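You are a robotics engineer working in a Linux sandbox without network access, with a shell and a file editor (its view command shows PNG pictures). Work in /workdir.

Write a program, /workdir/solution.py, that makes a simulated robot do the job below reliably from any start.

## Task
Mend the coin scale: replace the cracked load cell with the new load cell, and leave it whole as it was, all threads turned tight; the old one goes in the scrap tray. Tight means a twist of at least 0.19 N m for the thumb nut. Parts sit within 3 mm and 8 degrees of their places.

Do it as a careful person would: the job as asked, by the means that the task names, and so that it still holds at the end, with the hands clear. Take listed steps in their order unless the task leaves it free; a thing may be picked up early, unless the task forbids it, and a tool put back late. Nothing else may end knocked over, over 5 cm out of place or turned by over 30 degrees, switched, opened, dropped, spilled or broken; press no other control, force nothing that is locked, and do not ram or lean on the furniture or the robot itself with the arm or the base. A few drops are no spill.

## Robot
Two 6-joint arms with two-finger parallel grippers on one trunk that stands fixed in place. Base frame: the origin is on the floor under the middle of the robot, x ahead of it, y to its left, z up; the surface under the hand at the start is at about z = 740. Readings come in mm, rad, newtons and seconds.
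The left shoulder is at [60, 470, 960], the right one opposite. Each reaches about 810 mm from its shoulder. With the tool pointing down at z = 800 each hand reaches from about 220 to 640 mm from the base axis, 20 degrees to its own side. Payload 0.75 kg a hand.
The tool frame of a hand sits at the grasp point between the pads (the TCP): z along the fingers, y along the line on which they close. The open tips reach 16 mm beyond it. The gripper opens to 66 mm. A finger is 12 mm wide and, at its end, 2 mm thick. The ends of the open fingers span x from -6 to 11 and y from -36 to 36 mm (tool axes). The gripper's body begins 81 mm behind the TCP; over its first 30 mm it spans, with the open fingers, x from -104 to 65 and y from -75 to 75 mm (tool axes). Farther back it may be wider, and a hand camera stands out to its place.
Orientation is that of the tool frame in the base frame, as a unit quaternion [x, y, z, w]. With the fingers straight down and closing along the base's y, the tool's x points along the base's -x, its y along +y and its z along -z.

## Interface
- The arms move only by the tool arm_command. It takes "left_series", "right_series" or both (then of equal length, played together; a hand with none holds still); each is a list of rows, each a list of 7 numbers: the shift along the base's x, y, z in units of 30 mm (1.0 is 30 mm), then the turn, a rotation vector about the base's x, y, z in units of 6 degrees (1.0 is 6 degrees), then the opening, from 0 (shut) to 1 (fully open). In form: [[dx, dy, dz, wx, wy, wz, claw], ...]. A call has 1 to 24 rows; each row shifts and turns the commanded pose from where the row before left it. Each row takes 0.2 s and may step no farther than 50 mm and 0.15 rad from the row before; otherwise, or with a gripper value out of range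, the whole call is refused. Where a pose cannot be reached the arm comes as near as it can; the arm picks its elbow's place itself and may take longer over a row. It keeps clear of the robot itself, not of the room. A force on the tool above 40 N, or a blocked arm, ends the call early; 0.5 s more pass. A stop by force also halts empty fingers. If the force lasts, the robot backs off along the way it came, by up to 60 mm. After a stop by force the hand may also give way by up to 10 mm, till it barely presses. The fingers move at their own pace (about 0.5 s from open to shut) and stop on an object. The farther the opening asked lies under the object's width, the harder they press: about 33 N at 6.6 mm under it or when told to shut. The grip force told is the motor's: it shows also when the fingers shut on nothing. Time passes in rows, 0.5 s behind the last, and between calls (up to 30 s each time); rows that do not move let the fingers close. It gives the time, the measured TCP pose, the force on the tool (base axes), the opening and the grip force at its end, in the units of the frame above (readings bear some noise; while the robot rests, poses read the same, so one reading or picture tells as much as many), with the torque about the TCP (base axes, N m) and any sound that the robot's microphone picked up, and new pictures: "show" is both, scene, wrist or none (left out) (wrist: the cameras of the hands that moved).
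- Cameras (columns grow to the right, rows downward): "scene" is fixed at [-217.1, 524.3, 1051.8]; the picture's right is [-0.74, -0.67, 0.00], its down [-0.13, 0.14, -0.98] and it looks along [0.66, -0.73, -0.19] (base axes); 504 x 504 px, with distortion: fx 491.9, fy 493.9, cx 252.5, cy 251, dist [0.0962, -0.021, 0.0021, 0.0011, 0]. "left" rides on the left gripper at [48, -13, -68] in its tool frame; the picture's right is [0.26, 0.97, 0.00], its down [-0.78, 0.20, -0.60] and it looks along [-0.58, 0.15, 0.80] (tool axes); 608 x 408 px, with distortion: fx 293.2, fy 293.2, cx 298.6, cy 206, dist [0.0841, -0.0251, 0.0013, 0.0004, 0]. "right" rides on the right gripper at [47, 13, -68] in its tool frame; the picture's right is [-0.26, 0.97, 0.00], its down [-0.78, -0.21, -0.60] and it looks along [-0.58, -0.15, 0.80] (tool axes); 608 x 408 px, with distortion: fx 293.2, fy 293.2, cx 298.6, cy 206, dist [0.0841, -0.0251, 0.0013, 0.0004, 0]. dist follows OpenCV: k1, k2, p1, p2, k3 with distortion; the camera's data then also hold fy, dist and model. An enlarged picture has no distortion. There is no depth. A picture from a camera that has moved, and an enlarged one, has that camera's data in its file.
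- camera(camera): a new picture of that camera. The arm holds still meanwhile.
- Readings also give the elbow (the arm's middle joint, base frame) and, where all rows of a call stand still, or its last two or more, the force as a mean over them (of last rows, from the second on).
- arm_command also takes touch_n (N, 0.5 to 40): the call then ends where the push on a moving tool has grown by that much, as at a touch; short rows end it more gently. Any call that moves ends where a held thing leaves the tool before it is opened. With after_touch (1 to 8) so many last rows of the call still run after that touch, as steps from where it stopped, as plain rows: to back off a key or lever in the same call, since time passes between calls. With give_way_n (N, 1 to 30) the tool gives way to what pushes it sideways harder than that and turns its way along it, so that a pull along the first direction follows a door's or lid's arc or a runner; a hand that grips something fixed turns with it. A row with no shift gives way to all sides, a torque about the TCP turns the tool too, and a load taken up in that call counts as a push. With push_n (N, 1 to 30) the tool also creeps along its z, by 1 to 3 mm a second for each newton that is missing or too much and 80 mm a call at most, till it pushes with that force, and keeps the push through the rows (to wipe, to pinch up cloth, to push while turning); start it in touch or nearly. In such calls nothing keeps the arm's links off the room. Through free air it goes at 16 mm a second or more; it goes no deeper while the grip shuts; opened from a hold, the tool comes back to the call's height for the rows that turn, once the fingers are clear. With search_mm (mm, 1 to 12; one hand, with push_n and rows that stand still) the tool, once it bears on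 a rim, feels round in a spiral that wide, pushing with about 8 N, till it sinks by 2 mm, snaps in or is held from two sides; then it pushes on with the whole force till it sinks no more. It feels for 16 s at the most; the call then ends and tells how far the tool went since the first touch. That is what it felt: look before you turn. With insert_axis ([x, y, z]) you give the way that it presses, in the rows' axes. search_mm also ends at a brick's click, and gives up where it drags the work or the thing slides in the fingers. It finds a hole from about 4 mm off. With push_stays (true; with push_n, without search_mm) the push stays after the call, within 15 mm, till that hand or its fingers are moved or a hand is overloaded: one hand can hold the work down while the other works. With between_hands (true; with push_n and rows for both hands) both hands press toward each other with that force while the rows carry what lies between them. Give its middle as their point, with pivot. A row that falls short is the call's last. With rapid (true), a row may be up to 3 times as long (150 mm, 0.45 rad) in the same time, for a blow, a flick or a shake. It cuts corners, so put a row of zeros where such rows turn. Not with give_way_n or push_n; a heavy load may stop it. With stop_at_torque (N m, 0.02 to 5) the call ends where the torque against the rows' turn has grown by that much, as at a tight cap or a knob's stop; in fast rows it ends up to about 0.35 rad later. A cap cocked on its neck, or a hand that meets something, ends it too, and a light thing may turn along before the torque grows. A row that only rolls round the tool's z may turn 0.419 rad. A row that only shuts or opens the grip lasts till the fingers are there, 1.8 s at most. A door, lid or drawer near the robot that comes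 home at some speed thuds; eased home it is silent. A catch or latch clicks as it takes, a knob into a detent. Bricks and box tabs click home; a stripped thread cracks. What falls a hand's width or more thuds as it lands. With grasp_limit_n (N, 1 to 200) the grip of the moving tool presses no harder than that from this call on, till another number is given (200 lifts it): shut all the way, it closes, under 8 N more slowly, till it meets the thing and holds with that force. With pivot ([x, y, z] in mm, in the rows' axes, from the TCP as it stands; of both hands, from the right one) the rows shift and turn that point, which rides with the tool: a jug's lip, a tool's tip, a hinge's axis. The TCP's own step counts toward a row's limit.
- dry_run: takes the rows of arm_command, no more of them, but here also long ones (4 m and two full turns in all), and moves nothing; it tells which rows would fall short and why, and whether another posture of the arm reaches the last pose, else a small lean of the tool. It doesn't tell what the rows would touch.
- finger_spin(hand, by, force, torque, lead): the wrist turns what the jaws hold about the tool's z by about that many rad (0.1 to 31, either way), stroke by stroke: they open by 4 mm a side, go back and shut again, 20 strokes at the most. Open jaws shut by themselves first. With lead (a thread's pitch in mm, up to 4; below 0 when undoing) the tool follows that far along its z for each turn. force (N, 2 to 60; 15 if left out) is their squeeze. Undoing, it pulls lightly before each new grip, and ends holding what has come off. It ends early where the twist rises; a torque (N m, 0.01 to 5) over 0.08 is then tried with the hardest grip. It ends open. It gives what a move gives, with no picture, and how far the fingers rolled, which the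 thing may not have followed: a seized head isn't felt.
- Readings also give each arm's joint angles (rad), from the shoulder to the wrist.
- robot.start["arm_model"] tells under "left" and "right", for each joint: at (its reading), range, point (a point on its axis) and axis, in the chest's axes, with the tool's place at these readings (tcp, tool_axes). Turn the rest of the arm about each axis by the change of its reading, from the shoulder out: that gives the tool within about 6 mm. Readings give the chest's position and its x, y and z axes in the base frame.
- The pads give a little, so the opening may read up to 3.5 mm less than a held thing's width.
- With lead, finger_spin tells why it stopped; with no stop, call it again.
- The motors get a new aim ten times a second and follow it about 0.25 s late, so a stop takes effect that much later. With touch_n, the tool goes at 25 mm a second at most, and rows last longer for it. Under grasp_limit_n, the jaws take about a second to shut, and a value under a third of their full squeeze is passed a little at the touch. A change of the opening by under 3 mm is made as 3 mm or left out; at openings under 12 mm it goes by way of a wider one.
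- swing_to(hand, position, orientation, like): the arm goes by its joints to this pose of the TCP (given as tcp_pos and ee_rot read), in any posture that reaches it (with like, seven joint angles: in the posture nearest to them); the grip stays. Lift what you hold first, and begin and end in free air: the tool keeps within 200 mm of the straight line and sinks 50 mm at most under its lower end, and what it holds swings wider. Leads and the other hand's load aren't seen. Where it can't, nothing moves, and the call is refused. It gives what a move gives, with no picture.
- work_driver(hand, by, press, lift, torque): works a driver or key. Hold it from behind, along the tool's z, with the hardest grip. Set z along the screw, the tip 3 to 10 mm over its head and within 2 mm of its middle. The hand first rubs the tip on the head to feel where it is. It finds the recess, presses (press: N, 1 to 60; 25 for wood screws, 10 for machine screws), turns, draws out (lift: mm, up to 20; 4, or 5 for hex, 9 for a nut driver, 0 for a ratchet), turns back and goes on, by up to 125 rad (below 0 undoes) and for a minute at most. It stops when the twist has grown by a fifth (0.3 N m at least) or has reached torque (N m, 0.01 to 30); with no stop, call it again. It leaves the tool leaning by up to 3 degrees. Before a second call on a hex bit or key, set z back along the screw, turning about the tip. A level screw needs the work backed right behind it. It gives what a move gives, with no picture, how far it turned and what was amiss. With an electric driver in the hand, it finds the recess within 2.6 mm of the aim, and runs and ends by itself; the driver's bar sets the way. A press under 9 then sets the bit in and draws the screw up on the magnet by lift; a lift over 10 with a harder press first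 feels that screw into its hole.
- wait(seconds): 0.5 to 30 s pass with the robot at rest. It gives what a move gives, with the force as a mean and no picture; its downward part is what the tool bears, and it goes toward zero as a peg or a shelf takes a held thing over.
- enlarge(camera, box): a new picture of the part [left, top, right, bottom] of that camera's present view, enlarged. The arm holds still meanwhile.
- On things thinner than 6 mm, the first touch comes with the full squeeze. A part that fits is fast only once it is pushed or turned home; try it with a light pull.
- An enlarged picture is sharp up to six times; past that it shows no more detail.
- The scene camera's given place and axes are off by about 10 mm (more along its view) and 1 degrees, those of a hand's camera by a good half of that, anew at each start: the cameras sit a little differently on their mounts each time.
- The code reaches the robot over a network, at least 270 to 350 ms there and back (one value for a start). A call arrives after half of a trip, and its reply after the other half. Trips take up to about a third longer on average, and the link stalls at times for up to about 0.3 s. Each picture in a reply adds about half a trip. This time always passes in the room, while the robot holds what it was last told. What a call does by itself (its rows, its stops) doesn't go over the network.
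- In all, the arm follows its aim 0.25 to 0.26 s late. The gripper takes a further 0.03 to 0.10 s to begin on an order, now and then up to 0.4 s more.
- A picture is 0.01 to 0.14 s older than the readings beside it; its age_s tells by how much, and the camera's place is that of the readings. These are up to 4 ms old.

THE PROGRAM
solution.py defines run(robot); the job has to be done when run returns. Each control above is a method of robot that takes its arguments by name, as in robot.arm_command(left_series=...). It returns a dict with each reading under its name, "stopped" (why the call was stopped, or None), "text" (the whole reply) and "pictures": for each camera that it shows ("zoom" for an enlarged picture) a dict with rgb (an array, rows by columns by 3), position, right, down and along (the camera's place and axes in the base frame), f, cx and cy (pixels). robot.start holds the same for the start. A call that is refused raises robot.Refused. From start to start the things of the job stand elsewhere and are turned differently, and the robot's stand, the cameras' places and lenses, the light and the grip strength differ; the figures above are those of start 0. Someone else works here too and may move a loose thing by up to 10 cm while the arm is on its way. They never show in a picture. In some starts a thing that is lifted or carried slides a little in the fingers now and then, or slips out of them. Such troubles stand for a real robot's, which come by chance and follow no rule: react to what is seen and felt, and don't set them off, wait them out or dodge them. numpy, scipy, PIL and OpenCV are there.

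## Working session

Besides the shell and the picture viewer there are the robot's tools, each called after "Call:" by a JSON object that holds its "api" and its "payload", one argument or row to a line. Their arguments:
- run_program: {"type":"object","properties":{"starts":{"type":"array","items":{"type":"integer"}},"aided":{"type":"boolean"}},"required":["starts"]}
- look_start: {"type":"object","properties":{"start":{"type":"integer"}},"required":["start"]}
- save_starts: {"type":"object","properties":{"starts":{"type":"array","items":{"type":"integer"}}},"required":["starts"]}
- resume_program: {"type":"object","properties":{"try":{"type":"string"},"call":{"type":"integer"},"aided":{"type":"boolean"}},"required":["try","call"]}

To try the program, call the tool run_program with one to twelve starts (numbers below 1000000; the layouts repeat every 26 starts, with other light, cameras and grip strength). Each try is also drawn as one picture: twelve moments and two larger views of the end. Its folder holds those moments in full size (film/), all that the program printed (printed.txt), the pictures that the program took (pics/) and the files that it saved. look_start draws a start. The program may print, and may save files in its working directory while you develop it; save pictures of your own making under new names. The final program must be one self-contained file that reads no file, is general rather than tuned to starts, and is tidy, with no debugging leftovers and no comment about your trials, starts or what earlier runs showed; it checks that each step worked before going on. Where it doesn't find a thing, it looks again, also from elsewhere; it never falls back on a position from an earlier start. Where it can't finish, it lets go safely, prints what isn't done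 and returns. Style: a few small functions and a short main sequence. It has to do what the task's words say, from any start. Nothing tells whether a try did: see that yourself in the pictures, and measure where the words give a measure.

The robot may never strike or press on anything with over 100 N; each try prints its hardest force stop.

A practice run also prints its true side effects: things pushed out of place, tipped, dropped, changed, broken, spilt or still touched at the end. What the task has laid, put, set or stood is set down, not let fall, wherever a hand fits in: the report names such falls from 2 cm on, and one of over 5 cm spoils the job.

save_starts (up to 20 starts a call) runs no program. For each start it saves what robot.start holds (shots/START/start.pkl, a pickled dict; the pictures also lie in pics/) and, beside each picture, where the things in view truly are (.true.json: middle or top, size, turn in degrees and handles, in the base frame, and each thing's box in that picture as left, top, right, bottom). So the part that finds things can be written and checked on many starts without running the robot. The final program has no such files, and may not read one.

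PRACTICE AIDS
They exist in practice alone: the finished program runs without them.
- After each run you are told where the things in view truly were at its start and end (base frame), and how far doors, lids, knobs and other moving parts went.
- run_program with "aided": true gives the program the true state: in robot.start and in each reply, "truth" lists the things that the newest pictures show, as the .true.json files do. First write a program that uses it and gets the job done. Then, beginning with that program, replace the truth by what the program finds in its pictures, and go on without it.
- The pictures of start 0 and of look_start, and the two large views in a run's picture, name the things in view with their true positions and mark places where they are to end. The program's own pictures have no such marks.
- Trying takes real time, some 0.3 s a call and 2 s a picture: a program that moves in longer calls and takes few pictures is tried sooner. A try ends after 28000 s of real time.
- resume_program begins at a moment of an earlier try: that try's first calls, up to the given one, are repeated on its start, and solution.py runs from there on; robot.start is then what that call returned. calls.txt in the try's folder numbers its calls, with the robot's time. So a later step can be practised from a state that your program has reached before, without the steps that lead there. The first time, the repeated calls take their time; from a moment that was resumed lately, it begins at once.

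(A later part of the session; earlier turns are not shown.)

Call:
{"api": "run_program", "payload": {
  "starts": [0,1,2,3,6,13,14,22]
}}

```text
start 0: the program ran to its end; ended at 451 s after 219 calls; force stops 0; side effects: none; picture: runs/019_start0/film.png
truly, at the start (base frame, mm): new load cell middle [348.0, 222.0, 769.0], turned -78.0 degrees; clamp plate middle [458.0, 52.0, 803.0], turned -90.0 degrees; scoop carrier middle [458.0, -45.0, 809.0], turned -90.0 degrees; coin scoop middle [458.0, -45.0, 825.0], turned -90.0 degrees; thumb nut middle [430.0, 52.0, 814.0], turned -90.0 degrees; thumb nut middle [486.0, 52.0, 814.0], turned -90.0 degrees; cracked load cell middle [458.0, 7.0, 793.0], turned -90.0 degrees; scrap top [343.0, -270.0, 753.0], turned -90.0 degrees; scrap tray middle [343.0, -270.0, 764.0], turned -90.0 degrees; repair job board middle [413.0, -20.0, 747.0], turned -90.0 degrees; coin scale base middle [458.0, -20.0, 783.0], turned -90.0 degrees; leaflet middle [700.0, -14.0, 873.0], turned -86.0 degrees
truly, at the end (base frame, mm): new load cell middle [360.0, 204.0, 765.0], turned -89.0 degrees; clamp plate middle [460.0, 202.0, 753.0], turned -89.0 degrees; scoop carrier middle [342.0, -110.0, 759.0], turned -90.0 degrees; coin scoop middle [462.0, -209.0, 762.0], turned -90.0 degrees; thumb nut middle [458.0, 144.0, 755.0], turned 131.0 degrees; thumb nut middle [508.0, 144.0, 755.0], turned 120.0 degrees; cracked load cell middle [344.0, -266.0, 769.0], turned -89.0 degrees; coin scale base middle [457.0, -19.0, 783.0], turned -90.0 degrees; repair job board middle [413.0, -20.0, 747.0], turned -90.0 degrees; scrap tray middle [343.0, -269.0, 764.0], turned -90.0 degrees; leaflet middle [700.0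, -14.0, 873.0], turned -86.0 degrees
arm, thing, place)
  File "solution.py", line 1086, in seat_on
    insert(bench, arm, thing, seat)
    ~~~~~~^^^^^^^^^^^^^^^^^^^^^^^^^
  File "solution.py", line 1073, in insert
    hover(bench, arm, thing, seat, thing.depth + 14)
    ~~~~~^^^^^^^^^^^^^^^^^^^^^^^^^^^^^^^^^^^^^^^^^^^
  File "solution.py", line 988, in hover
    travel(bench, arm, raised(place, height) @ inv(thing.pose))
    ~~~~~~^^^^^^^^^^^^^^^^^^^^^^^^^^^^^^^^^^^^^^^^^^^^^^^^^^^^^
  File "solution.py", line 930, in travel
    raise Trouble('the hand was stopped on its way')
<run_path>.Trouble: the hand was stopped on its way

start 1: the program ran to its end; ended at 343 s after 165 calls; force stops 0; side effects: none; picture: runs/019_start1/film.png
truly, at the start (base frame, mm): new load cell middle [344.0, 306.0, 765.0], turned -174.0 degrees; clamp plate middle [508.0, 152.0, 803.0], turned -90.0 degrees; coin scoop middle [508.0, 55.0, 825.0], turned -90.0 degrees; thumb nut middle [480.0, 152.0, 814.0], turned -90.0 degrees; thumb nut middle [536.0, 152.0, 814.0], turned -90.0 degrees; cracked load cell middle [508.0, 107.0, 793.0], turned -90.0 degrees; scrap top [393.0, -170.0, 753.0], turned -90.0 degrees; scrap tray middle [393.0, -170.0, 764.0], turned -90.0 degrees; coin scale base middle [508.0, 80.0, 783.0], turned -90.0 degrees; repair job board middle [463.0, 80.0, 747.0], turned -90.0 degrees; leaflet middle [741.0, 176.0, 873.0], turned -96.0 degrees
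truly, at the end (base frame, mm): new load cell middle [344.0, 306.0, 765.0], turned -174.0 degrees; clamp plate middle [508.0, 314.0, 753.0], turned -90.0 degrees; scoop carrier middle [510.0, 241.0, 759.0], turned -90.0 degrees; coin scoop middle [368.0, 132.0, 762.0], turned -91.0 degrees; thumb nut middle [426.0, 230.0, 755.0], turned 143.0 degrees; cracked load cell middle [507.0, 108.0, 793.0], turned -89.0 degrees; scrap top [393.0, -170.0, 753.0], turned -90.0 degrees; coin scale base middle [507.0, 81.0, 783.0], turned -90.0 degrees; repair job board middle [463.0, 80.0, 747.0], turned -90.0 degrees; leaflet middle [741.0, 176.0, 873.0], turned -96.0 degrees; scrap tray middle [393.0, -170.0, 764.0], turned -90.0 degrees
elled(bench.tray.pose) @ IN_TRAY @ at(yaw=yaw)) for yaw in (0, 180)], lay_in_tray)
    ~~~~~^^^^^^^^^^^^^^^^^^^^^^^^^^^^^^^^^^^^^^^^^^^^^^^^^^^^^^^^^^^^^^^^^^^^^^^^^^^^^^^^^^^^^^^^^^^^^^^^^^^^^^^^
  File "solution.py", line 1025, in bring
    arm, grip, place, whole = route(bench, thing, places)
                              ~~~~~^^^^^^^^^^^^^^^^^^^^^^
  File "solution.py", line 1280, in g
    r=f(*a,**k);after(r,*a,**k);return r
  File "solution.py", line 905, in route
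    raise Trouble(f'neither hand can move the {thing.name}')
<run_path>.Trouble: neither hand can move the cracked load cell

start 2: the program ran to its end; ended at 111 s after 58 calls; force stops 0; side effects: none; picture: runs/019_start2/film.png
truly, at the start (base frame, mm): new load cell middle [494.0, 94.0, 765.0], turned -79.0 degrees; clamp plate middle [508.0, -48.0, 803.0], turned -90.0 degrees; scoop carrier middle [508.0, -145.0, 809.0], turned -90.0 degrees; coin scoop middle [508.0, -145.0, 825.0], turned -90.0 degrees; thumb nut middle [480.0, -48.0, 814.0], turned -90.0 degrees; thumb nut middle [536.0, -48.0, 814.0], turned -90.0 degrees; cracked load cell middle [508.0, -93.0, 793.0], turned -90.0 degrees; scrap top [393.0, -370.0, 753.0], turned -90.0 degrees; scrap tray middle [393.0, -370.0, 764.0], turned -90.0 degrees; repair job board middle [463.0, -120.0, 747.0], turned -90.0 degrees; coin scale base middle [508.0, -120.0, 783.0], turned -90.0 degrees; leaflet middle [770.0, -132.0, 873.0], turned -92.0 degrees
truly, at the end (base frame, mm): new load cell middle [494.0, 94.0, 765.0], turned -79.0 degrees; clamp plate middle [508.0, -48.0, 803.0], turned -90.0 degrees; scoop carrier middle [517.0, -243.0, 770.0], turned 99.0 degrees; coin scoop middle [368.0, -198.0, 762.0], turned -89.0 degrees; thumb nut middle [480.0, -48.0, 814.0], turned -90.0 degrees; thumb nut middle [536.0, -48.0, 814.0], turned -90.0 degrees; cracked load cell middle [508.0, -93.0, 793.0], turned -90.0 degrees; scrap top [393.0, -370.0, 753.0], turned -90.0 degrees; coin scale base middle [508.0, -120.0, 783.0], turned -90.0 degrees; repair job board middle [463.0, -120.0, 747.0], turned -90.0 degrees; scrap tray middle [393.0, -370.0, 764.0], turned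 -90.0 degrees; leaflet middle [770.0, -132.0, 873.0], turned -92.0 degrees; duster middle [768.0, -448.0, 761.0], its own corners [[707.0, -475.0, 741.0], [673.0, -399.0, 744.0], [782.0, -499.0, 782.0], [823.0, -532.0, 741.0]], 21% lying open
thing, parking(bench, thing))
    ~~~~~^^^^^^^^^^^^^^^^^^^^^^^^^^^^^^^^^^^^^
  File "solution.py", line 1028, in bring
    return put(bench, arm, thing, place)
  File "solution.py", line 999, in set_down
    hover(bench, arm, thing, place, 42)
    ~~~~~^^^^^^^^^^^^^^^^^^^^^^^^^^^^^^
  File "solution.py", line 988, in hover
    travel(bench, arm, raised(place, height) @ inv(thing.pose))
    ~~~~~~^^^^^^^^^^^^^^^^^^^^^^^^^^^^^^^^^^^^^^^^^^^^^^^^^^^^^
  File "solution.py", line 930, in travel
    raise Trouble('the hand was stopped on its way')
<run_path>.Trouble: the hand was stopped on its way

start 3: the program ran to its end; ended at 829 s after 402 calls; force stops 0; side effects: ls nut0 is still touched; picture: runs/019_start3/film.png
truly, at the start (base frame, mm): new load cell middle [441.0, 256.0, 765.0], turned -151.0 degrees; clamp plate middle [458.0, 102.0, 803.0], turned -90.0 degrees; scoop carrier middle [458.0, 5.0, 809.0], turned -90.0 degrees; coin scoop middle [458.0, 5.0, 825.0], turned -90.0 degrees; thumb nut middle [430.0, 102.0, 814.0], turned -90.0 degrees; thumb nut middle [486.0, 102.0, 814.0], turned -90.0 degrees; cracked load cell middle [458.0, 57.0, 793.0], turned -90.0 degrees; scrap top [343.0, -220.0, 753.0], turned -90.0 degrees; scrap tray middle [343.0, -220.0, 764.0], turned -90.0 degrees; repair job board middle [413.0, 30.0, 747.0], turned -90.0 degrees; coin scale base middle [458.0, 30.0, 783.0], turned -90.0 degrees
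truly, at the end (base frame, mm): new load cell middle [460.0, 56.0, 793.0], turned -90.0 degrees; clamp plate middle [460.0, 102.0, 805.0], turned -90.0 degrees; scoop carrier middle [462.0, 189.0, 759.0], turned -90.0 degrees; coin scoop middle [321.0, 131.0, 762.0], turned -89.0 degrees; thumb nut middle [431.0, 102.0, 833.0], turned 136.0 degrees; thumb nut middle [488.0, 102.0, 813.0], turned -159.0 degrees; cracked load cell middle [344.0, -220.0, 769.0], turned 90.0 degrees; coin scale base middle [459.0, 30.0, 783.0], turned -90.0 degrees; repair job board middle [414.0, 30.0, 747.0], turned -90.0 degrees; leaflet middle [712.0, 79.0, 873.0], turned -88.0 degrees; scrap tray middle [344.0, -220.0, 764.0], turned -90.0 degrees
File "solution.py", line 1362, in run
    for k,t in enumerate(b.nuts[::-1]): screw_on(b,t);snapshot(b,'tight%d'%k)
                                        ~~~~~~~~^^^^^
  File "solution.py", line 1253, in screw_on
    spinner.put_on()
    ~~~~~~~~~~~~~~^^
  File "solution.py", line 1192, in put_on
    insert(bench, arm, nut, nut.seat @ at(0, 0, THREAD, self.yaw))
    ~~~~~~^^^^^^^^^^^^^^^^^^^^^^^^^^^^^^^^^^^^^^^^^^^^^^^^^^^^^^^^
  File "solution.py", line 1082, in insert
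    raise Trouble(f'the {thing.name} did not go onto its seat')
<run_path>.Trouble: the thumb nut did not go onto its seat

start 6: the program ran to its end; ended at 339 s after 154 calls; force stops 0; side effects: none; picture: runs/019_start6/film.png
truly, at the start (base frame, mm): new load cell middle [370.0, 145.0, 765.0], turned -12.0 degrees; clamp plate middle [458.0, 2.0, 803.0], turned -90.0 degrees; scoop carrier middle [458.0, -95.0, 809.0], turned -90.0 degrees; coin scoop middle [458.0, -95.0, 825.0], turned -90.0 degrees; thumb nut middle [430.0, 2.0, 814.0], turned -90.0 degrees; thumb nut middle [486.0, 2.0, 814.0], turned -90.0 degrees; cracked load cell middle [458.0, -43.0, 793.0], turned -90.0 degrees; scrap top [343.0, -320.0, 753.0], turned -90.0 degrees; scrap tray middle [343.0, -320.0, 764.0], turned -90.0 degrees; coin scale base middle [458.0, -70.0, 783.0], turned -90.0 degrees; repair job board middle [413.0, -70.0, 747.0], turned -90.0 degrees; leaflet middle [719.0, -70.0, 873.0], turned -89.0 degrees
truly, at the end (base frame, mm): new load cell middle [370.0, 145.0, 765.0], turned -12.0 degrees; clamp plate middle [458.0, 2.0, 804.0], turned -90.0 degrees; scoop carrier middle [463.0, -234.0, 759.0], turned -90.0 degrees; coin scoop middle [319.0, -114.0, 762.0], turned -89.0 degrees; thumb nut middle [474.0, 89.0, 755.0], turned 74.0 degrees; thumb nut middle [486.0, 2.0, 814.0], turned -90.0 degrees; cracked load cell middle [458.0, -43.0, 793.0], turned -90.0 degrees; scrap top [343.0, -320.0, 753.0], turned -90.0 degrees; coin scale base middle [458.0, -70.0, 783.0], turned -90.0 degrees; repair job board middle [413.0, -70.0, 747.0], turned -90.0 degrees; leaflet middle [719.0, -70.0, 873.0], turned -89.0 degrees;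 scrap tray middle [343.0, -320.0, 764.0], turned -90.0 degrees
 1233, in unscrew
    spinner.undo()
    ~~~~~~~~~~~~^^
  File "solution.py", line 1166, in undo
    self.regrip(1)
    ~~~~~~~~~~~^^^
  File "solution.py", line 1155, in regrip
    reach_for(self.bench, self.arm, self.nut, at(yaw=start) @ self.grip, self.measure)
    ~~~~~~~~~^^^^^^^^^^^^^^^^^^^^^^^^^^^^^^^^^^^^^^^^^^^^^^^^^^^^^^^^^^^^^^^^^^^^^^^^^
  File "solution.py", line 945, in reach_for
    spot(bench.look(arm))
    ~~~~^^^^^^^^^^^^^^^^^
  File "solution.py", line 1148, in measure
    raise Trouble('the thumb nut is not on its stud')
<run_path>.Trouble: the thumb nut is not on its stud

start 13: the program ran to its end; ended at 826 s after 442 calls; force stops 0; side effects: ls nut0 is still touched; picture: runs/019_start13/film.png
truly, at the start (base frame, mm): new load cell middle [433.0, 312.0, 765.0], turned -21.0 degrees; clamp plate middle [458.0, 152.0, 803.0], turned -90.0 degrees; scoop carrier middle [458.0, 55.0, 809.0], turned -90.0 degrees; coin scoop middle [458.0, 55.0, 825.0], turned -90.0 degrees; thumb nut middle [430.0, 152.0, 814.0], turned -90.0 degrees; thumb nut middle [486.0, 152.0, 814.0], turned -90.0 degrees; cracked load cell middle [458.0, 107.0, 793.0], turned -90.0 degrees; scrap top [343.0, -170.0, 753.0], turned -90.0 degrees; scrap tray middle [343.0, -170.0, 764.0], turned -90.0 degrees; repair job board middle [413.0, 80.0, 747.0], turned -90.0 degrees; coin scale base middle [458.0, 80.0, 783.0], turned -90.0 degrees; leaflet middle [709.0, 136.0, 873.0], turned -97.0 degrees
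truly, at the end (base frame, mm): new load cell middle [458.0, 108.0, 793.0], turned -90.0 degrees; clamp plate middle [458.0, 152.0, 805.0], turned -90.0 degrees; scoop carrier middle [464.0, 240.0, 759.0], turned -90.0 degrees; coin scoop middle [318.0, 169.0, 762.0], turned -90.0 degrees; thumb nut middle [431.0, 152.0, 831.0], turned 158.0 degrees; thumb nut middle [486.0, 152.0, 813.0], turned -158.0 degrees; cracked load cell middle [343.0, -167.0, 769.0], turned -90.0 degrees; coin scale base middle [458.0, 80.0, 783.0], turned -90.0 degrees; repair job board middle [413.0, 80.0, 747.0], turned -90.0 degrees; leaflet middle [709.0, 136.0, 873.0], turned -97.0 degrees; scrap tray middle [343.0, -170.0, 764.0], turned -90.0 degrees
File "solution.py", line 1362, in run
    for k,t in enumerate(b.nuts[::-1]): screw_on(b,t);snapshot(b,'tight%d'%k)
                                        ~~~~~~~~^^^^^
  File "solution.py", line 1253, in screw_on
    spinner.put_on()
    ~~~~~~~~~~~~~~^^
  File "solution.py", line 1192, in put_on
    insert(bench, arm, nut, nut.seat @ at(0, 0, THREAD, self.yaw))
    ~~~~~~^^^^^^^^^^^^^^^^^^^^^^^^^^^^^^^^^^^^^^^^^^^^^^^^^^^^^^^^
  File "solution.py", line 1082, in insert
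    raise Trouble(f'the {thing.name} did not go onto its seat')
<run_path>.Trouble: the thumb nut did not go onto its seat

start 14: the program ran to its end; ended at 538 s after 256 calls; force stops 0; side effects: none; picture: runs/019_start14/film.png
truly, at the start (base frame, mm): new load cell middle [366.0, 206.0, 769.0], turned -115.0 degrees; clamp plate middle [458.0, 52.0, 803.0], turned -90.0 degrees; scoop carrier middle [458.0, -45.0, 809.0], turned -90.0 degrees; coin scoop middle [458.0, -45.0, 825.0], turned -90.0 degrees; thumb nut middle [430.0, 52.0, 814.0], turned -90.0 degrees; thumb nut middle [486.0, 52.0, 814.0], turned -90.0 degrees; cracked load cell middle [458.0, 7.0, 793.0], turned -90.0 degrees; scrap top [343.0, -270.0, 753.0], turned -90.0 degrees; scrap tray middle [343.0, -270.0, 764.0], turned -90.0 degrees; repair job board middle [413.0, -20.0, 747.0], turned -90.0 degrees; coin scale base middle [458.0, -20.0, 783.0], turned -90.0 degrees; leaflet middle [681.0, -34.0, 873.0], turned -87.0 degrees
truly, at the end (base frame, mm): new load cell middle [392.0, 275.0, 765.0], turned -109.0 degrees; clamp plate middle [465.0, 191.0, 753.0], turned -91.0 degrees; coin scoop middle [319.0, 55.0, 762.0], turned -90.0 degrees; thumb nut middle [466.0, 137.0, 755.0], turned 140.0 degrees; thumb nut middle [415.0, 142.0, 755.0], turned 66.0 degrees; cracked load cell middle [345.0, -266.0, 769.0], turned -90.0 degrees; repair job board middle [414.0, -20.0, 747.0], turned -90.0 degrees; coin scale base middle [460.0, -20.0, 783.0], turned -90.0 degrees; scrap tray middle [345.0, -269.0, 764.0], turned -90.0 degrees; goods board middle [571.0, 275.0, 554.0], turned -90.0 degrees; leaflet middle [681.0, -34.0, 873.0], turned -87.0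 degrees
^^^^^^^^^^^^^^^^^^^^^^^^^^^^^^^^^^^^^^^^^^^^^^^^^^^^^^^^^^^^^^^^^^^^^^^^^^^^^^^^^^^^
  File "solution.py", line 945, in reach_for
    spot(bench.look(arm))
    ~~~~^^^^^^^^^^^^^^^^^
  File "solution.py", line 975, in <lambda>
    reach_for(bench, arm, thing, grip, lambda photo: thing.seated or bench.spot_lying(arm, photo, thing))
                                                                     ~~~~~~~~~~~~~~~~^^^^^^^^^^^^^^^^^^^
  File "solution.py", line 719, in spot_lying
    raise Trouble(f'the {thing.name} is not where it was')
<run_path>.Trouble: the new load cell is not where it was

start 22: the program ran to its end; ended at 706 s after 347 calls; force stops 0; side effects: none; picture: runs/019_start22/film.png
truly, at the start (base frame, mm): new load cell middle [376.0, 313.0, 769.0], turned -151.0 degrees; clamp plate middle [458.0, 152.0, 803.0], turned -90.0 degrees; scoop carrier middle [458.0, 55.0, 809.0], turned -90.0 degrees; coin scoop middle [458.0, 55.0, 825.0], turned -90.0 degrees; thumb nut middle [430.0, 152.0, 814.0], turned -90.0 degrees; thumb nut middle [486.0, 152.0, 814.0], turned -90.0 degrees; cracked load cell middle [458.0, 107.0, 793.0], turned -90.0 degrees; scrap top [343.0, -170.0, 753.0], turned -90.0 degrees; scrap tray middle [343.0, -170.0, 764.0], turned -90.0 degrees; repair job board middle [413.0, 80.0, 747.0], turned -90.0 degrees; coin scale base middle [458.0, 80.0, 783.0], turned -90.0 degrees
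truly, at the end (base frame, mm): new load cell middle [459.0, 107.0, 793.0], turned -90.0 degrees; scoop carrier middle [462.0, 240.0, 759.0], turned -90.0 degrees; coin scoop middle [318.0, 167.0, 762.0], turned -90.0 degrees; thumb nut middle [445.0, 316.0, 755.0], turned 123.0 degrees; thumb nut middle [487.0, 152.0, 813.0], turned -162.0 degrees; cracked load cell middle [345.0, -165.0, 769.0], turned -89.0 degrees; scrap top [343.0, -170.0, 753.0], turned -90.0 degrees; coin scale base middle [459.0, 80.0, 783.0], turned -90.0 degrees; repair job board middle [414.0, 80.0, 747.0], turned -90.0 degrees; leaflet middle [710.0, 155.0, 873.0], turned -87.0 degrees; goods board middle [571.0, 375.0, 554.0], turned -90.0 degrees; scrap tray middle [343.0, -170.0, 764.0], turned -90.0 degrees
^^^^^^^^^^^^^^^^^^^^^^^^^^^^^^^^^^^^^^^^^^^^^^^^^^^^^^^^^^^^^^^^^^^^^^^^^^^^^^^^^^^^^^^^
  File "solution.py", line 945, in reach_for
    spot(bench.look(arm))
    ~~~~^^^^^^^^^^^^^^^^^
  File "solution.py", line 975, in <lambda>
    reach_for(bench, arm, thing, grip, lambda photo: thing.seated or bench.spot_lying(arm, photo, thing))
                                                                     ~~~~~~~~~~~~~~~~^^^^^^^^^^^^^^^^^^^
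  File "solution.py", line 719, in spot_lying
    raise Trouble(f'the {thing.name} is not where it was')
<run_path>.Trouble: the thumb nut is not where it was
```

```bash
cd /workdir; for s in 0 2; do echo == $s; grep -v '^\s' runs/019_start$s/log.txt | grep '^\[' | tail -22 | cut -c1-330; done
```

```text
== 0
[206 423s] move right 6 to [-115.64 -232.98   20.37] err [ 0.45  3.02  3.35  0.64 -0.14  0.42] off [  5.  -1.  -2. -17.  -4.  21.] F [-2.8 -4.1 15.4] M [0.16 0.34 0.19] w 21.8  
[207 425s] move right 4 to [-115.19 -229.96   65.22] err [ 1.65  0.88 -0.32  0.07  0.04 -0.15] off [  2. -31. -11.  -8.   4.  15.] F [-0.4 -0.5 -2.7] M [ 0.02 -0.05 -0.03] w 33.7 {'opening': 34} 
[208 425s]   scale not seen, share 0.00 0
[208 425s]   spot cracked load cell  True share 0.82 n 359 moved [-0.07 -0.07 -0.51 -0.16  0.44  0.36] at [-115.22 -247.3     2.41   -0.16    0.44    0.5 ]
[208 425s] === snapshot old
[208 425s] ROUTE new load cell left lean 0 grip at [-0.  22.  21.9] x [-0.  1. -0.] from [-110.1   237.91    4.31   -6.79   -0.16    9.23] to [ 0. 27. 28.  0.  0.  0.] whole
[210 434s] move right 31 to [-197.9  -428.93  221.  ] err [ 0.32 -0.36  0.29 -0.35 -0.22 -0.33] off [ -9. -13. -16.  -1.   6.  -5.] F [ 0.8  0.7 -2.7] M [ 0.06 -0.05 -0.03] w 33.7  
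[211 438s] move left 18 to [-114.08  262.02   66.95] err [-1.41  0.53  0.    0.54  0.05  0.08] off [ -1. -11.  -3.  15. -13. -24.] F [-3.1  2.3  1.5] M [0.04 0.07 0.07] w 36.3  
[212 438s]   scale left share 0.74 miss [-0.21  0.81 -0.01 -0.21 -0.1   0.17] sd [1.57 1.35 1.74 0.24 0.35 0.31] 
[212 438s]   spot new load cell  True share 0.73 n 342 moved [ 2.72  3.36  0.98  7.93 -0.88  2.11] at [-107.97  241.75    4.89    1.11   -0.94   11.4 ]
[213 441s] move left 5 to [-112.62  262.72   59.65] err [-0.29  1.19 -0.63 -0.12  0.13  0.09] off [  7. -11.  -6.  -3.  -4.   4.] F [-3.1  3.7  1.4] M [-0.06 -0.04 -0.06] w 36.3  
[214 441s]   scale left share 0.72 miss [ 1.14  0.27 -0.18  0.05  0.07 -0.27] sd [ 7.96  7.32 13.57  3.21  3.71  1.9 ] 
[214 441s]   spot new load cell  True share 0.79 n 288 moved [-0.22  0.83 -0.17  2.26  0.21  0.29] at [-108.34  242.52    4.73    3.37   -0.74   11.7 ]
[215 444s] move left 4 to [-112.83  262.68   27.87] err [-0.28  0.63 -0.41  0.25  0.12 -0.03] off [  4. -14.  -2.   3. -11.  -2.] F [-2.   2.9  0.6] M [ 0.05  0.06 -0.02] w 36.3  
[216 445s] open left 0 -> 21.6 33.0 F [-1.1  0.9 -0.4] M [-0.17 -0.07 -0.01] at [-113.45  263.26   27.61]
[217 447s] move left 6 to [-113.45  263.24   49.61] err [-1.23  1.43 -3.49  0.58  0.44  0.06] off [ -2. -41.  -2.   7. -11. -13.] F [-1.1  0.8 -4.6] M [ 0.01 -0.08 -0.03] w 21.6  
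[218 447s]   scale not seen, share 0.44 11
[218 447s]   spot new load cell held True share 0.77 n 353 moved [-0.51  0.07  0.48  0.09  0.04 -0.3 ] at [-110.09  243.64   22.44    4.07   -0.13   12.  ]
[219 451s] arm_command {} -> left joints allow a turn about the tool's z of: [2.443, -3.665] | stopped in row 9 (left hand): the held thing left the tool; the commanded pose is now the measured one
[219 451s] move left 17 to [-0.09 50.11 74.07] err [-66.32 126.02  31.85   2.45  -0.08   7.1 ] off [  5. -15.  -3.   4.  -6.  -3.] F [ 1.  -2.3  0.1] M [0.03 0.04 0.  ] w 0.0  stopped in row 9 (left hand): the held thing left the tool; the commanded pose is now the measured one
[219 451s] Traceback (most recent call last):
[219 451s] cpu 32.417535592
== 2
[44 91s] move right 6 to [-139.89 -100.48   28.05] err [ 0.24  1.43  1.62  0.25 -0.14  0.26] off [-0. -7. -2. -0. -1. -2.] F [ 0.6 -0.6  5.7] M [-0.15  0.18 -0.06] w 56.4  
[45 93s] move right 3 to [-139.63  -99.06   57.96] err [ 0.01 -0.72 -1.95 -0.34  0.   -0.04] off [ -2. -36. -10.   8.   1.  -5.] F [ 0.4  0.5 -2.8] M [ 0.08 -0.02  0.06] w 66.0 {'opening': 68} 
[46 93s]   scale right share 0.85 miss [ 0.73  0.11 -0.02  0.28 -0.15  0.08] sd [1.09 0.51 1.42 0.34 0.8  0.28] 
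[46 93s]   spot coin scoop  True share 0.80 n 214 moved [ 0.72  0.33 -0.21  0.23 -0.39  0.51] at [-139.    -78.11   -0.81    0.23   -0.39    0.75]
[46 93s] === snapshot scoop
[46 93s] ROUTE scoop carrier right lean 0 grip at [-0.  -0.  21.9] x [-0. -1. -0.] from [  0. -25.  50.   0.   0.   0.] to [   4. -164.    0.    0.    0.    0.] whole
[47 97s] move right 10 to [ -0.26 -25.16 101.38] err [-0.15 -0.75  0.19  0.03 -0.15  0.21] off [ -6. -11. -21.   2.   6.  -4.] F [-7.  -4.8  0.2] M [-0.02 -0.04 -0.02] w 44.1  
[48 97s]   scale right share 0.78 miss [ 0.02  0.86 -0.21 -0.33 -0.4  -0.12] sd [0.18 0.17 0.24 0.15 0.12 0.1 ] 
[49 99s] move right 2 to [ -0.01 -25.05  90.52] err [ 1.79  0.66  1.93  0.17 -0.44 -0.17] off [ -6. -13.  -2.   6.   4.  -8.] F [0.8 2.1 2.4] M [-0.06  0.03  0.  ] w 44.1  
[50 100s] move right 1 to [  0.02 -25.03  92.48] err [-1.05  0.44 -0.85  0.12  0.4   0.15] off [ -1. -31.  -7.  -0.  -1.  -3.] F [-1.3 -0.6 -0.5] M [ 0.01 -0.05 -0.06] w 44.1  
[51 100s]   scale right share 0.78 miss [-0.49 -0.4   0.15 -0.04 -0.05 -0.05] sd [0.15 0.15 0.21 0.13 0.11 0.09] 
[52 102s] move right 3 to [  0.04 -25.03  71.91] err [ 0.88  0.06  1.99  0.03 -0.24  0.22] off [  1. -12.  -0.   1.  -0.   8.] F [ 0.5 -0.1  2.1] M [-0.07  0.03  0.09] w 44.1  
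[53 103s] move right 1 to [  0.04 -25.01  71.91] err [-0.62 -0.59 -2.41 -0.09  0.19  0.25] off [ -1. -15. -11.   2.   2.  12.] F [-6.5 -4.   0.6] M [ 0.05 -0.09  0.11] w 44.1  
[54 104s] move right 1 to [  0.03 -25.05  71.91] err [-0.09 -0.55  0.29 -0.12  0.14 -0.41] off [ -0. -43.  -6.   3.  -4.   3.] F [ 4.9  3.8 -2. ] M [-0.06  0.01  0.1 ] w 44.1  
[55 106s] open right 0 -> 29.4 32.5 F [-2.5 -1.5  1. ] M [ 0.02 -0.06 -0.02] at [ -0.26 -25.51  72.6 ]
[56 108s] move right 6 to [ -0.22 -25.53  95.61] err [-0.52 -0.19 -2.   -0.1   0.23  0.04] off [ -1. -46. -14.   1.  -1.   3.] F [-0.4  0.  -2.4] M [ 0.01 -0.07  0.03] w 29.4  
[57 108s]   scale right share 0.79 miss [ 0.69 -0.21  0.29  0.15  0.15  0.04] sd [0.62 0.48 0.25 0.21 0.36 0.24] 
[57 108s]   spot scoop carrier held True share 0.82 n 113 moved [ 0.1   0.12 -0.3  -0.14 -0.04 -0.8 ] at [ -0.65 -25.37  71.6    0.04   0.62   0.33]
[58 111s] arm_command {} -> right joints allow a turn about the tool's z of: [4.014, -2.094] | stopped in row 5 (right hand): the held thing left the tool; the commanded pose is now the measured one
[58 111s] move right 10 to [   4.01 -164.44   64.2 ] err [-1.63 77.98 41.73  0.17  0.54 -0.29] off [ -1. -40.  -1.  -3.  -3.  -6.] F [-2.6 -1.  -0.7] M [-0.03 -0.07 -0.02] w 0.0  stopped in row 5 (right hand): the held thing left the tool; the commanded pose is now the measured one
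[58 111s] Traceback (most recent call last):
[58 111s] cpu 15.188963308
```

View /workdir/runs/019_start2/film.png

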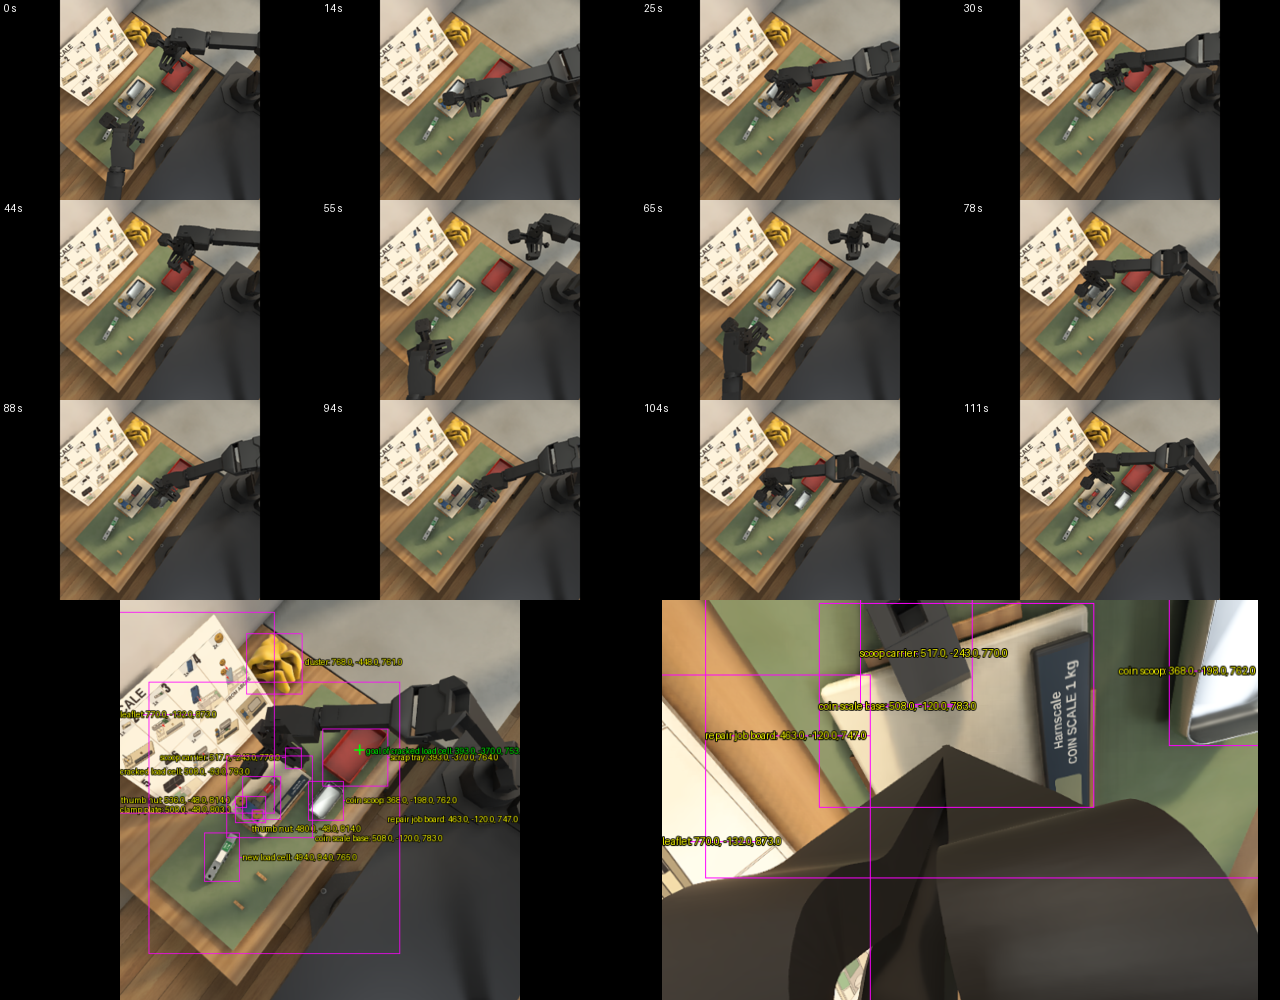

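```bash
cd /workdir; for s in 14 22 6; do echo == $s; grep '^\[' runs/019_start$s/log.txt | tail -32 | cut -c1-250; done
```

```text
== 14
[234 488s]   spot clamp plate  True share 0.77 n 206 moved [ 0.85  0.08 -0.1   0.24 -0.8   0.12] at [  2.07 209.75  -1.     0.24  -0.8    0.05]
[234 488s] === snapshot plate
[234 488s] ROUTE cracked load cell right lean 24 grip at [ 0.   17.12 21.21] x [-0.    0.91  0.41] from [ 0. 27. 28.  0.  0.  0.] to [-114.08 -249.81    1.      0.      0.      0.11] whole
[235 494s] move left 21 to [-248.93  432.33  221.62] err [-2.44 -0.12 -3.74 -0.38 -0.07 -0.45] off [ -5. -16.  -2.  -1.   8.  12.] F [ 2.2 -1.3  1.6] M [ 0.   -0.02 -0.07] w 40.3  
[237 501s] move right 27 to [-0.   44.12 92.71] err [-1.85 -2.07 -1.67  0.01  0.1  -0.12] off [  5.  -9. -24.  -1.  13.   4.] F [-4.6 -6.2  1.7] M [ 0.02 -0.01 -0.04] w 36.4  
[238 501s]   scale right share 0.77 miss [-2.01  1.37 -1.2  -1.01  0.72  1.1 ] sd [0.17 0.21 0.19 0.15 0.14 0.09] 
[239 503s] move right 2 to [ 0.02 44.11 81.79] err [-1.64  1.15 -1.88 -0.31  0.09  0.56] off [ -5. -20.  10.   3. -10.   0.] F [0.9 0.9 2.1] M [-0.12  0.07  0.  ] w 36.4  
[240 505s] move right 1 to [-0.06 44.31 79.94] err [ 0.19  0.25 -0.7   0.36 -0.07  0.12] off [  1. -39. -11.  -7.   1.  16.] F [ 7.1  7.7 -2.6] M [-0.01  0.06  0.03] w 36.4  
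[241 505s]   scale right share 0.74 miss [ 1.47  0.62  1.84  0.65 -0.42 -0.31] sd [0.15 0.18 0.17 0.14 0.13 0.08] 
[242 507s] move right 4 to [-0.11 44.02 49.06] err [ 0.43 -0.33  1.81 -0.06 -0.32 -0.07] off [ -5. -14.  -2.   6.   1.  -3.] F [0.4 0.6 2.1] M [-0.08  0.06  0.01] w 36.4  
[243 508s] move right 1 to [-0.09 44.09 49.19] err [ 0.31 -0.59  0.75 -0.11 -0.11 -0.07] off [ -0. -12.  -7.   8.   1.  -5.] F [1.4 1.  0.9] M [-0.05  0.06  0.02] w 36.4  
[244 509s] open right 0 -> 21.7 32.6 F [ 0.2 -0.3 -1.2] M [ 0.12 -0.01  0.03] at [ 0.22 43.3  50.05]
[245 512s] move right 6 to [ 0.16 43.25 71.97] err [-0.85  0.32 -2.45  0.18  0.06 -0.14] off [ -1. -49. -21.  -3.  11.   9.] F [ 1.7  3.1 -5.4] M [ 0.08 -0.06 -0.01] w 21.7  
[246 512s]   scale right share 0.73 miss [-1.05 -0.58  0.01  0.22 -0.2  -0.56] sd [0.25 0.17 0.29 0.2  0.16 0.17] 
[246 512s]   spot cracked load cell held True share 0.77 n 314 moved [ 0.19 -0.08 -0.15 -0.54 -0.29  0.19] at [-1.56 26.9  47.7   0.02 -0.64 -0.99]
[247 518s] move right 22 to [-114.02 -233.73   64.29] err [-1.46 -0.34 -0.78 -0.02  0.15  0.24] off [ -2. -10.   1.   1.  -2.   4.] F [-0.3  1.   0.8] M [0.05 0.04 0.  ] w 21.7  
[248 518s]   scale not seen, share 0.00 0
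[248 518s]   spot cracked load cell held True share 0.82 n 313 moved [ 0.02 -0.03 -0.05 -0.63  0.1   0.17] at [-115.39 -250.25   41.73    0.02    0.08    0.51]
[248 518s]   spot scrap tray  True share 0.55 n 129 moved [ 0.99  1.2   1.7  -0.49 -1.17  0.66] at [-113.09 -248.61   -1.3    -0.5    -1.17    0.77]
[249 519s] move right 2 to [-112.98 -231.93   66.16] err [-0.9  -1.26 -0.62 -0.02  0.19 -0.22] off [  7.  -9. -12.  -2.   0.   9.] F [-3.3 -2.9 -1.1] M [ 0.03 -0.1   0.01] w 21.7  
[250 522s] move right 6 to [-112.98 -231.93   21.65] err [ 1.5   2.36  3.28  0.6  -0.52 -0.  ] off [  5.  -1.   0. -13.  -0.  13.] F [-3.1 -4.2 15.5] M [-0.1   0.02  0.01] w 21.7  
[251 524s] move right 4 to [-111.47 -229.57   66.43] err [-0.25 -1.03 -0.58  0.16 -0.18 -0.34] off [  5. -25. -16. -11.   8.  18.] F [ 0.8 -0.5 -3.8] M [ 0.03 -0.06  0.02] w 33.7 {'opening': 34} 
[252 524s]   scale not seen, share 0.00 0
[252 524s]   spot cracked load cell  True share 0.80 n 344 moved [-0.47 -0.07 -0.34 -0.24  0.66  0.08] at [-111.81 -246.02    2.97   -0.24    0.66    0.85]
[252 524s] === snapshot old
[252 524s] ROUTE new load cell left lean 16 grip at [-0.   11.31 23.45] x [-0.    0.96 -0.28] from [-91.98 229.25   4.05   0.07   1.55 -24.47] to [ 0. 27. 28.  0.  0.  0.] whole
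[254 532s] move right 30 to [-224.69 -420.37  221.  ] err [-1.17 -0.67 -0.84 -0.06  0.31 -0.29] off [ -3. -12.  -3.  -2.  -1.  -1.] F [2.1 0.4 0. ] M [ 0.04 -0.16 -0.08] w 33.7  
[255 537s] move left 20 to [-86.73 239.25  71.01] err [-1.4   0.38  0.14  0.08 -0.12  0.18] off [  2. -15.  -5.   5.   3. -11.] F [-2.8  2.8  1. ] M [-0.02 -0.06  0.05] w 36.3  
[256 537s]   scale not seen, share 0.31 12
[256 537s]   spot new load cell  False share 0.28 n 271 moved [-0.68 -4.93 -2.36 -4.53  0.09  6.06] at [-91.98 229.25   4.05   0.07   1.55 -24.47]
[256 537s] Traceback (most recent call last):
[256 537s] cpu 37.111099417
== 22
[332 671s] move left 14 to [28.43 71.48 77.19] err [ 2.88 -2.45  4.63 -0.27 -0.44  0.04] off [ -2. -31.  20.  -1. -17.   8.] F [-2.6  2.   0.5] M [ 0.08 -0.02 -0.06] w 37.8 {'opening': 38} 
[332 671s] SWING 319 step 24 down 0.0 -> yaw 485.0 off [ 3.31 -2.97  2.94  1.23  0.8  -0.  ]
[333 671s]   scale left share 0.79 miss [-0.25  0.36 -0.42  0.16  0.4   0.08] sd [0.19 0.24 0.25 0.21 0.13 0.12] 
[333 671s]   spot thumb nut  True share 0.75 n 114 moved [ 0.45 -0.12 -0.98  0.45  0.1  -0.  ] at [28.45 71.88 57.5   0.45  0.1  -0.  ]
[333 671s] HEIGHT -1.50 True yaw 485.0382847477165
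[334 673s] move left 1 to [28.03 71.96 77.98] err [ 2.2  -2.86  1.41  0.01  0.    0.33] off [ -8. -54.  32.  -1. -23.  -8.] F [ 6.8 -5.1 -1. ] M [0.02 0.08 0.07] w 37.8  
[335 674s] move left 1 to [28.19 71.73 79.4 ] err [ 0.64 -0.79  0.86 -0.22 -0.33 -0.31] off [ -2. -30.   4.  -3.  -7.  -2.] F [-4.1  2.4 -1.1] M [ 0.   -0.05  0.03] w 37.8  
[336 675s] move left 1 to [28.16 71.71 77.92] err [ 0.33 -0.14 -0.25  0.19  0.12  0.01] off [ -2. -24.  13.  -1. -14.   6.] F [-6.3  4.4  0.2] M [ 0.02 -0.06 -0.03] w 37.8  
[337 677s] open left 0 -> 24.8 33.1 F [-4.1  3.3 -0.2] M [-0.22  0.04 -0.03] at [29.16 70.86 77.86]
[339 688s] arm_command {'stop_at_torque': 0.15} -> left joints allow a turn about the tool's z of: [1.745, -4.189] | stopped in row 11 (left hand): the torque grew by the amount asked; the commanded pose is now the measured one
[339 688s] move left 41 to [28.35 71.56 77.12] err [ 0.73  0.04  0.06  0.81 -1.47 85.04] off [ -1. -29.  22.   0. -26.  -2.] F [ 1.2 -0.8  0.3] M [-0.1   0.02 -0.16] w 24.1 {'stop_at_torque': 0.15} stopped in row 11 (left hand): the torque grew by th
[339 688s] SWING -320 step 8 down 1.0 -> yaw 250.0 off [ 1.08 -0.4  -0.73  1.    0.34 -0.  ]
[340 692s] move left 10 to [28.39 71.53 77.17] err [ 1.06 -0.61  2.04  0.02 -0.27  0.43] off [ -2. -32.  11.   2. -12.   4.] F [-0.1 -0.5 -0.3] M [-0.08  0.02 -0.07] w 38.0 {'opening': 38} 
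[340 692s] SWING 235 step 24 down 0.0 -> yaw 485.4 off [ 1.45 -1.07  1.3   1.36  0.88 -0.  ]
[341 692s]   scale left share 0.78 miss [-0.03  0.23 -0.02  0.31  0.23  0.11] sd [0.18 0.23 0.25 0.21 0.13 0.12] 
[341 692s]   spot thumb nut  True share 0.76 n 114 moved [ 0.47 -0.36 -0.52  0.47  0.07 -0.  ] at [28.47 71.64 56.98  0.47  0.07 -0.  ]
[341 692s] HEIGHT -2.02 True yaw 485.4361850320511
[342 694s] open left 0 -> 24.4 32.4 F [ 1.7 -1.2  0.2] M [-0.01  0.28  0.01] at [29.51 70.7  79.69]
[343 699s] arm_command {'stop_at_torque': 0.3} -> left joints allow a turn about the tool's z of: [5.236, -0.873] | stopped in row 14 (left hand): the torque grew by the amount asked; the commanded pose is now the measured one
[343 699s] move left 14 to [28.38 71.15 78.75] err [ 0.47 -0.72  0.82  0.06 -0.26  2.05] off [ -3. -21.   9.   2. -12.  -1.] F [-1.5  1.5  0.1] M [-0.05 -0.1  -0.06] w 24.4 {'stop_at_torque': 0.3} stopped in row 14 (left hand): the torque grew by the
[343 699s] SWING -40 step 3 down 1.0 -> yaw 447.0 off [ 0.85 -1.58  2.19  2.01  0.75 -0.  ]
[344 701s] move left 3 to [28.   72.   97.38] err [ 1.   -1.94  5.63 -0.28 -0.47  0.61] off [ -7. -44.  14.   0. -13.  -6.] F [ 6.8 -5.9 -1.1] M [0.04 0.04 0.03] w 38.2 {'opening': 38} 
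[345 701s]   scale left share 0.58 miss [-0.32  0.03 -0.37  0.02  0.02 -0.41] sd [0.26 0.41 0.38 0.33 0.17 0.16] 
[345 701s]   spot thumb nut  True share 0.67 n 116 moved [ 0.02  0.41 -1.66  0.23 -0.54  0.  ] at [28.02 72.41 55.32  0.23 -0.54  0.  ]
[345 701s] HEIGHT -3.68 True yaw 446.9956823116574
[345 701s] === snapshot tight0
[345 701s] SPINNER left lean 0 span 320 middle 320
[346 705s] move left 10 to [-54.46 160.49  45.14] err [ 0.12  2.61  0.89 -0.09 -0.21  0.17] off [ -3. -12.   8.  -1.  -8.   7.] F [-0.1 -0.6  1.8] M [0.02 0.05 0.04] w 38.2  
[347 705s]   scale left share 0.72 miss [-0.47  0.51  0.28  0.14 -0.22 -0.38] sd [ 7.22  2.71 14.53  3.33  3.66  1.6 ] 
[347 705s]   spot thumb nut  False share 0.06 n 114 moved [ 0.32 -1.33  0.37 -0.02 -0.01 -0.18] at [-54.71 160.59  -0.35   0.     0.   120.  ]
[347 705s] Traceback (most recent call last):
[347 705s] cpu 53.506033983
== 6
[140 310s] SWING 160 step 9 down 1.5 -> yaw 389.8 off [ 0.67  0.16 -0.21  0.03  0.03  0.  ]
[141 310s]   scale left share 0.82 miss [-0.11 -0.28  0.1   0.22  0.04  0.18] sd [0.2  0.28 0.24 0.27 0.16 0.18] 
[141 310s]   spot thumb nut  True share 0.67 n 90 moved [ 0.16 -0.14  0.24 -0.2   0.42  0.  ] at [-27.84  71.86  65.14  -0.2    0.42   0.  ]
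[141 310s] HEIGHT 6.14 True yaw 389.78371064083495
[142 315s] move left 14 to [-26.89  73.34  86.06] err [-1.26 -0.22  0.44 -0.35 -0.28 -0.07] off [ -8.   1. -38.   1.  15.  -5.] F [-8.7  8.5  0.9] M [-0.01 -0.11  0.04] w 37.4 {'opening': 38} 
[142 315s] SWING -160 step 12 down 0.0 -> yaw 229.9 off [-1.23 -0.16  0.01 -0.41 -0.31 -0.  ]
[143 315s]   scale left share 0.79 miss [ 0.35  0.42 -0.1   0.03 -0.02 -0.13] sd [0.14 0.16 0.18 0.14 0.11 0.1 ] 
[143 315s]   spot thumb nut  True share 0.78 n 114 moved [ 0.13  0.15  0.17  0.32  0.13 -0.  ] at [-27.87  72.15  65.31   0.32   0.13  -0.  ]
[143 315s] HEIGHT 6.31 True yaw 229.8649001068115
[144 321s] move left 16 to [-29.84  71.59  84.99] err [ 1.16  0.33  2.69 -0.05  0.23 -0.49] off [  7. -16.   2.  -6. -15.  16.] F [-8.1 10.4  1.1] M [-0.03  0.02 -0.08] w 24.8 {'opening': 0} 
[144 321s] SWING 136 step 9 down 1.5 -> yaw 365.6 off [ 0.98  0.09  1.03 -0.08  0.25 -0.  ]
[145 321s]   scale left share 0.80 miss [-0.53 -0.24  0.16  0.12 -0.1   0.24] sd [0.22 0.23 0.21 0.17 0.2  0.12] 
[145 321s]   spot thumb nut  True share 0.69 n 96 moved [-0.12 -0.26  0.21 -0.2   0.37  0.  ] at [-28.12  71.74  65.52  -0.2    0.37   0.  ]
[145 321s] HEIGHT 6.52 True yaw 365.5801140591049
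[146 323s] move left 4 to [-29.12  71.76 102.81] err [-0.11 -1.17  0.22  0.01 -0.11 -0.07] off [ -3. -49.   0.   3.  -9.  -7.] F [ 0.3 -0.6 -2. ] M [-0.05 -0.08  0.04] w 24.8  
[147 323s]   scale left share 0.81 miss [ 0.56  0.23  0.12 -0.28  0.31 -0.2 ] sd [0.27 0.27 0.25 0.18 0.21 0.12] 
[147 323s]   spot thumb nut held True share 0.71 n 95 moved [-0.07  0.04  0.05  0.37  0.43 -0.08] at [-27.84  70.59  80.83  -0.49   0.47   5.4 ]
[148 328s] move left 16 to [ 15.17 160.99  64.08] err [ 0.01 -0.22  2.79  0.17 -0.02 -0.09] off [ -8. -11.   9.   4. -15.  -8.] F [ 0.5 -0.5  1.4] M [0.02 0.03 0.05] w 24.8  
[149 328s]   scale left share 0.71 miss [-2.44  1.33  0.92  0.1  -0.29  0.17] sd [2.97 2.71 3.1  2.56 1.57 1.19] 
[149 328s]   spot thumb nut held True share 0.72 n 95 moved [-0.06  0.02  0.29  0.14 -0.48 -0.05] at [ 14.49 160.98  44.88   0.46  -0.39 -50.14]
[150 331s] move left 7 to [ 15.3  160.89  19.99] err [-1.15  0.51  3.11 -0.22  0.16  0.14] off [-7. -3. -9. -2. -8. -7.] F [-4.   2.8  4.8] M [0.12 0.05 0.04] w 24.8  
[151 333s] move left 3 to [ 14.23 161.34  45.84] err [ 0.54 -0.3   0.72 -0.03 -0.13 -0.1 ] off [ -2. -41.  -6.   2.  -7.   2.] F [-0.3 -0.4 -2.3] M [-0.07 -0.02 -0.05] w 37.8 {'opening': 38} 
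[152 333s]   scale left share 0.83 miss [ 1.02 -0.28 -0.25 -0.23  0.22 -0.12] sd [0.86 0.56 1.25 0.89 0.45 0.5 ] 
[152 333s]   spot thumb nut  True share 0.77 n 116 moved [ 1.75  0.15 -0.72 -0.07  0.11 -2.59] at [ 16.22 159.06  -0.25  -0.07   0.11 -52.43]
[152 333s] === snapshot nut0
[152 333s] SPINNER left lean 20 span 100 middle 310
[153 339s] move left 14 to [ 28.76  75.91 105.58] err [ 2.46  0.31  0.7   0.27 -0.17  0.28] off [  2. -31.  25.   9. -24. -17.] F [-8.4  7.3 -0.2] M [-0.02 -0.03  0.1 ] w 40.7  
[154 339s]   scale left share 0.78 miss [ 0.34  0.04 -0.24  0.02 -0.15  0.  ] sd [0.28 0.19 0.26 0.14 0.17 0.12] 
[154 339s]   spot thumb nut  False share 0.71 n 116 moved [ 0.07  0.34  0.25 -0.   -0.32 -0.  ] at [28. 72. 59.  0.  0.  0.]
[154 339s] HEIGHT 0.00 False yaw None
[154 339s] Traceback (most recent call last):
[154 339s] cpu 27.832520869
```

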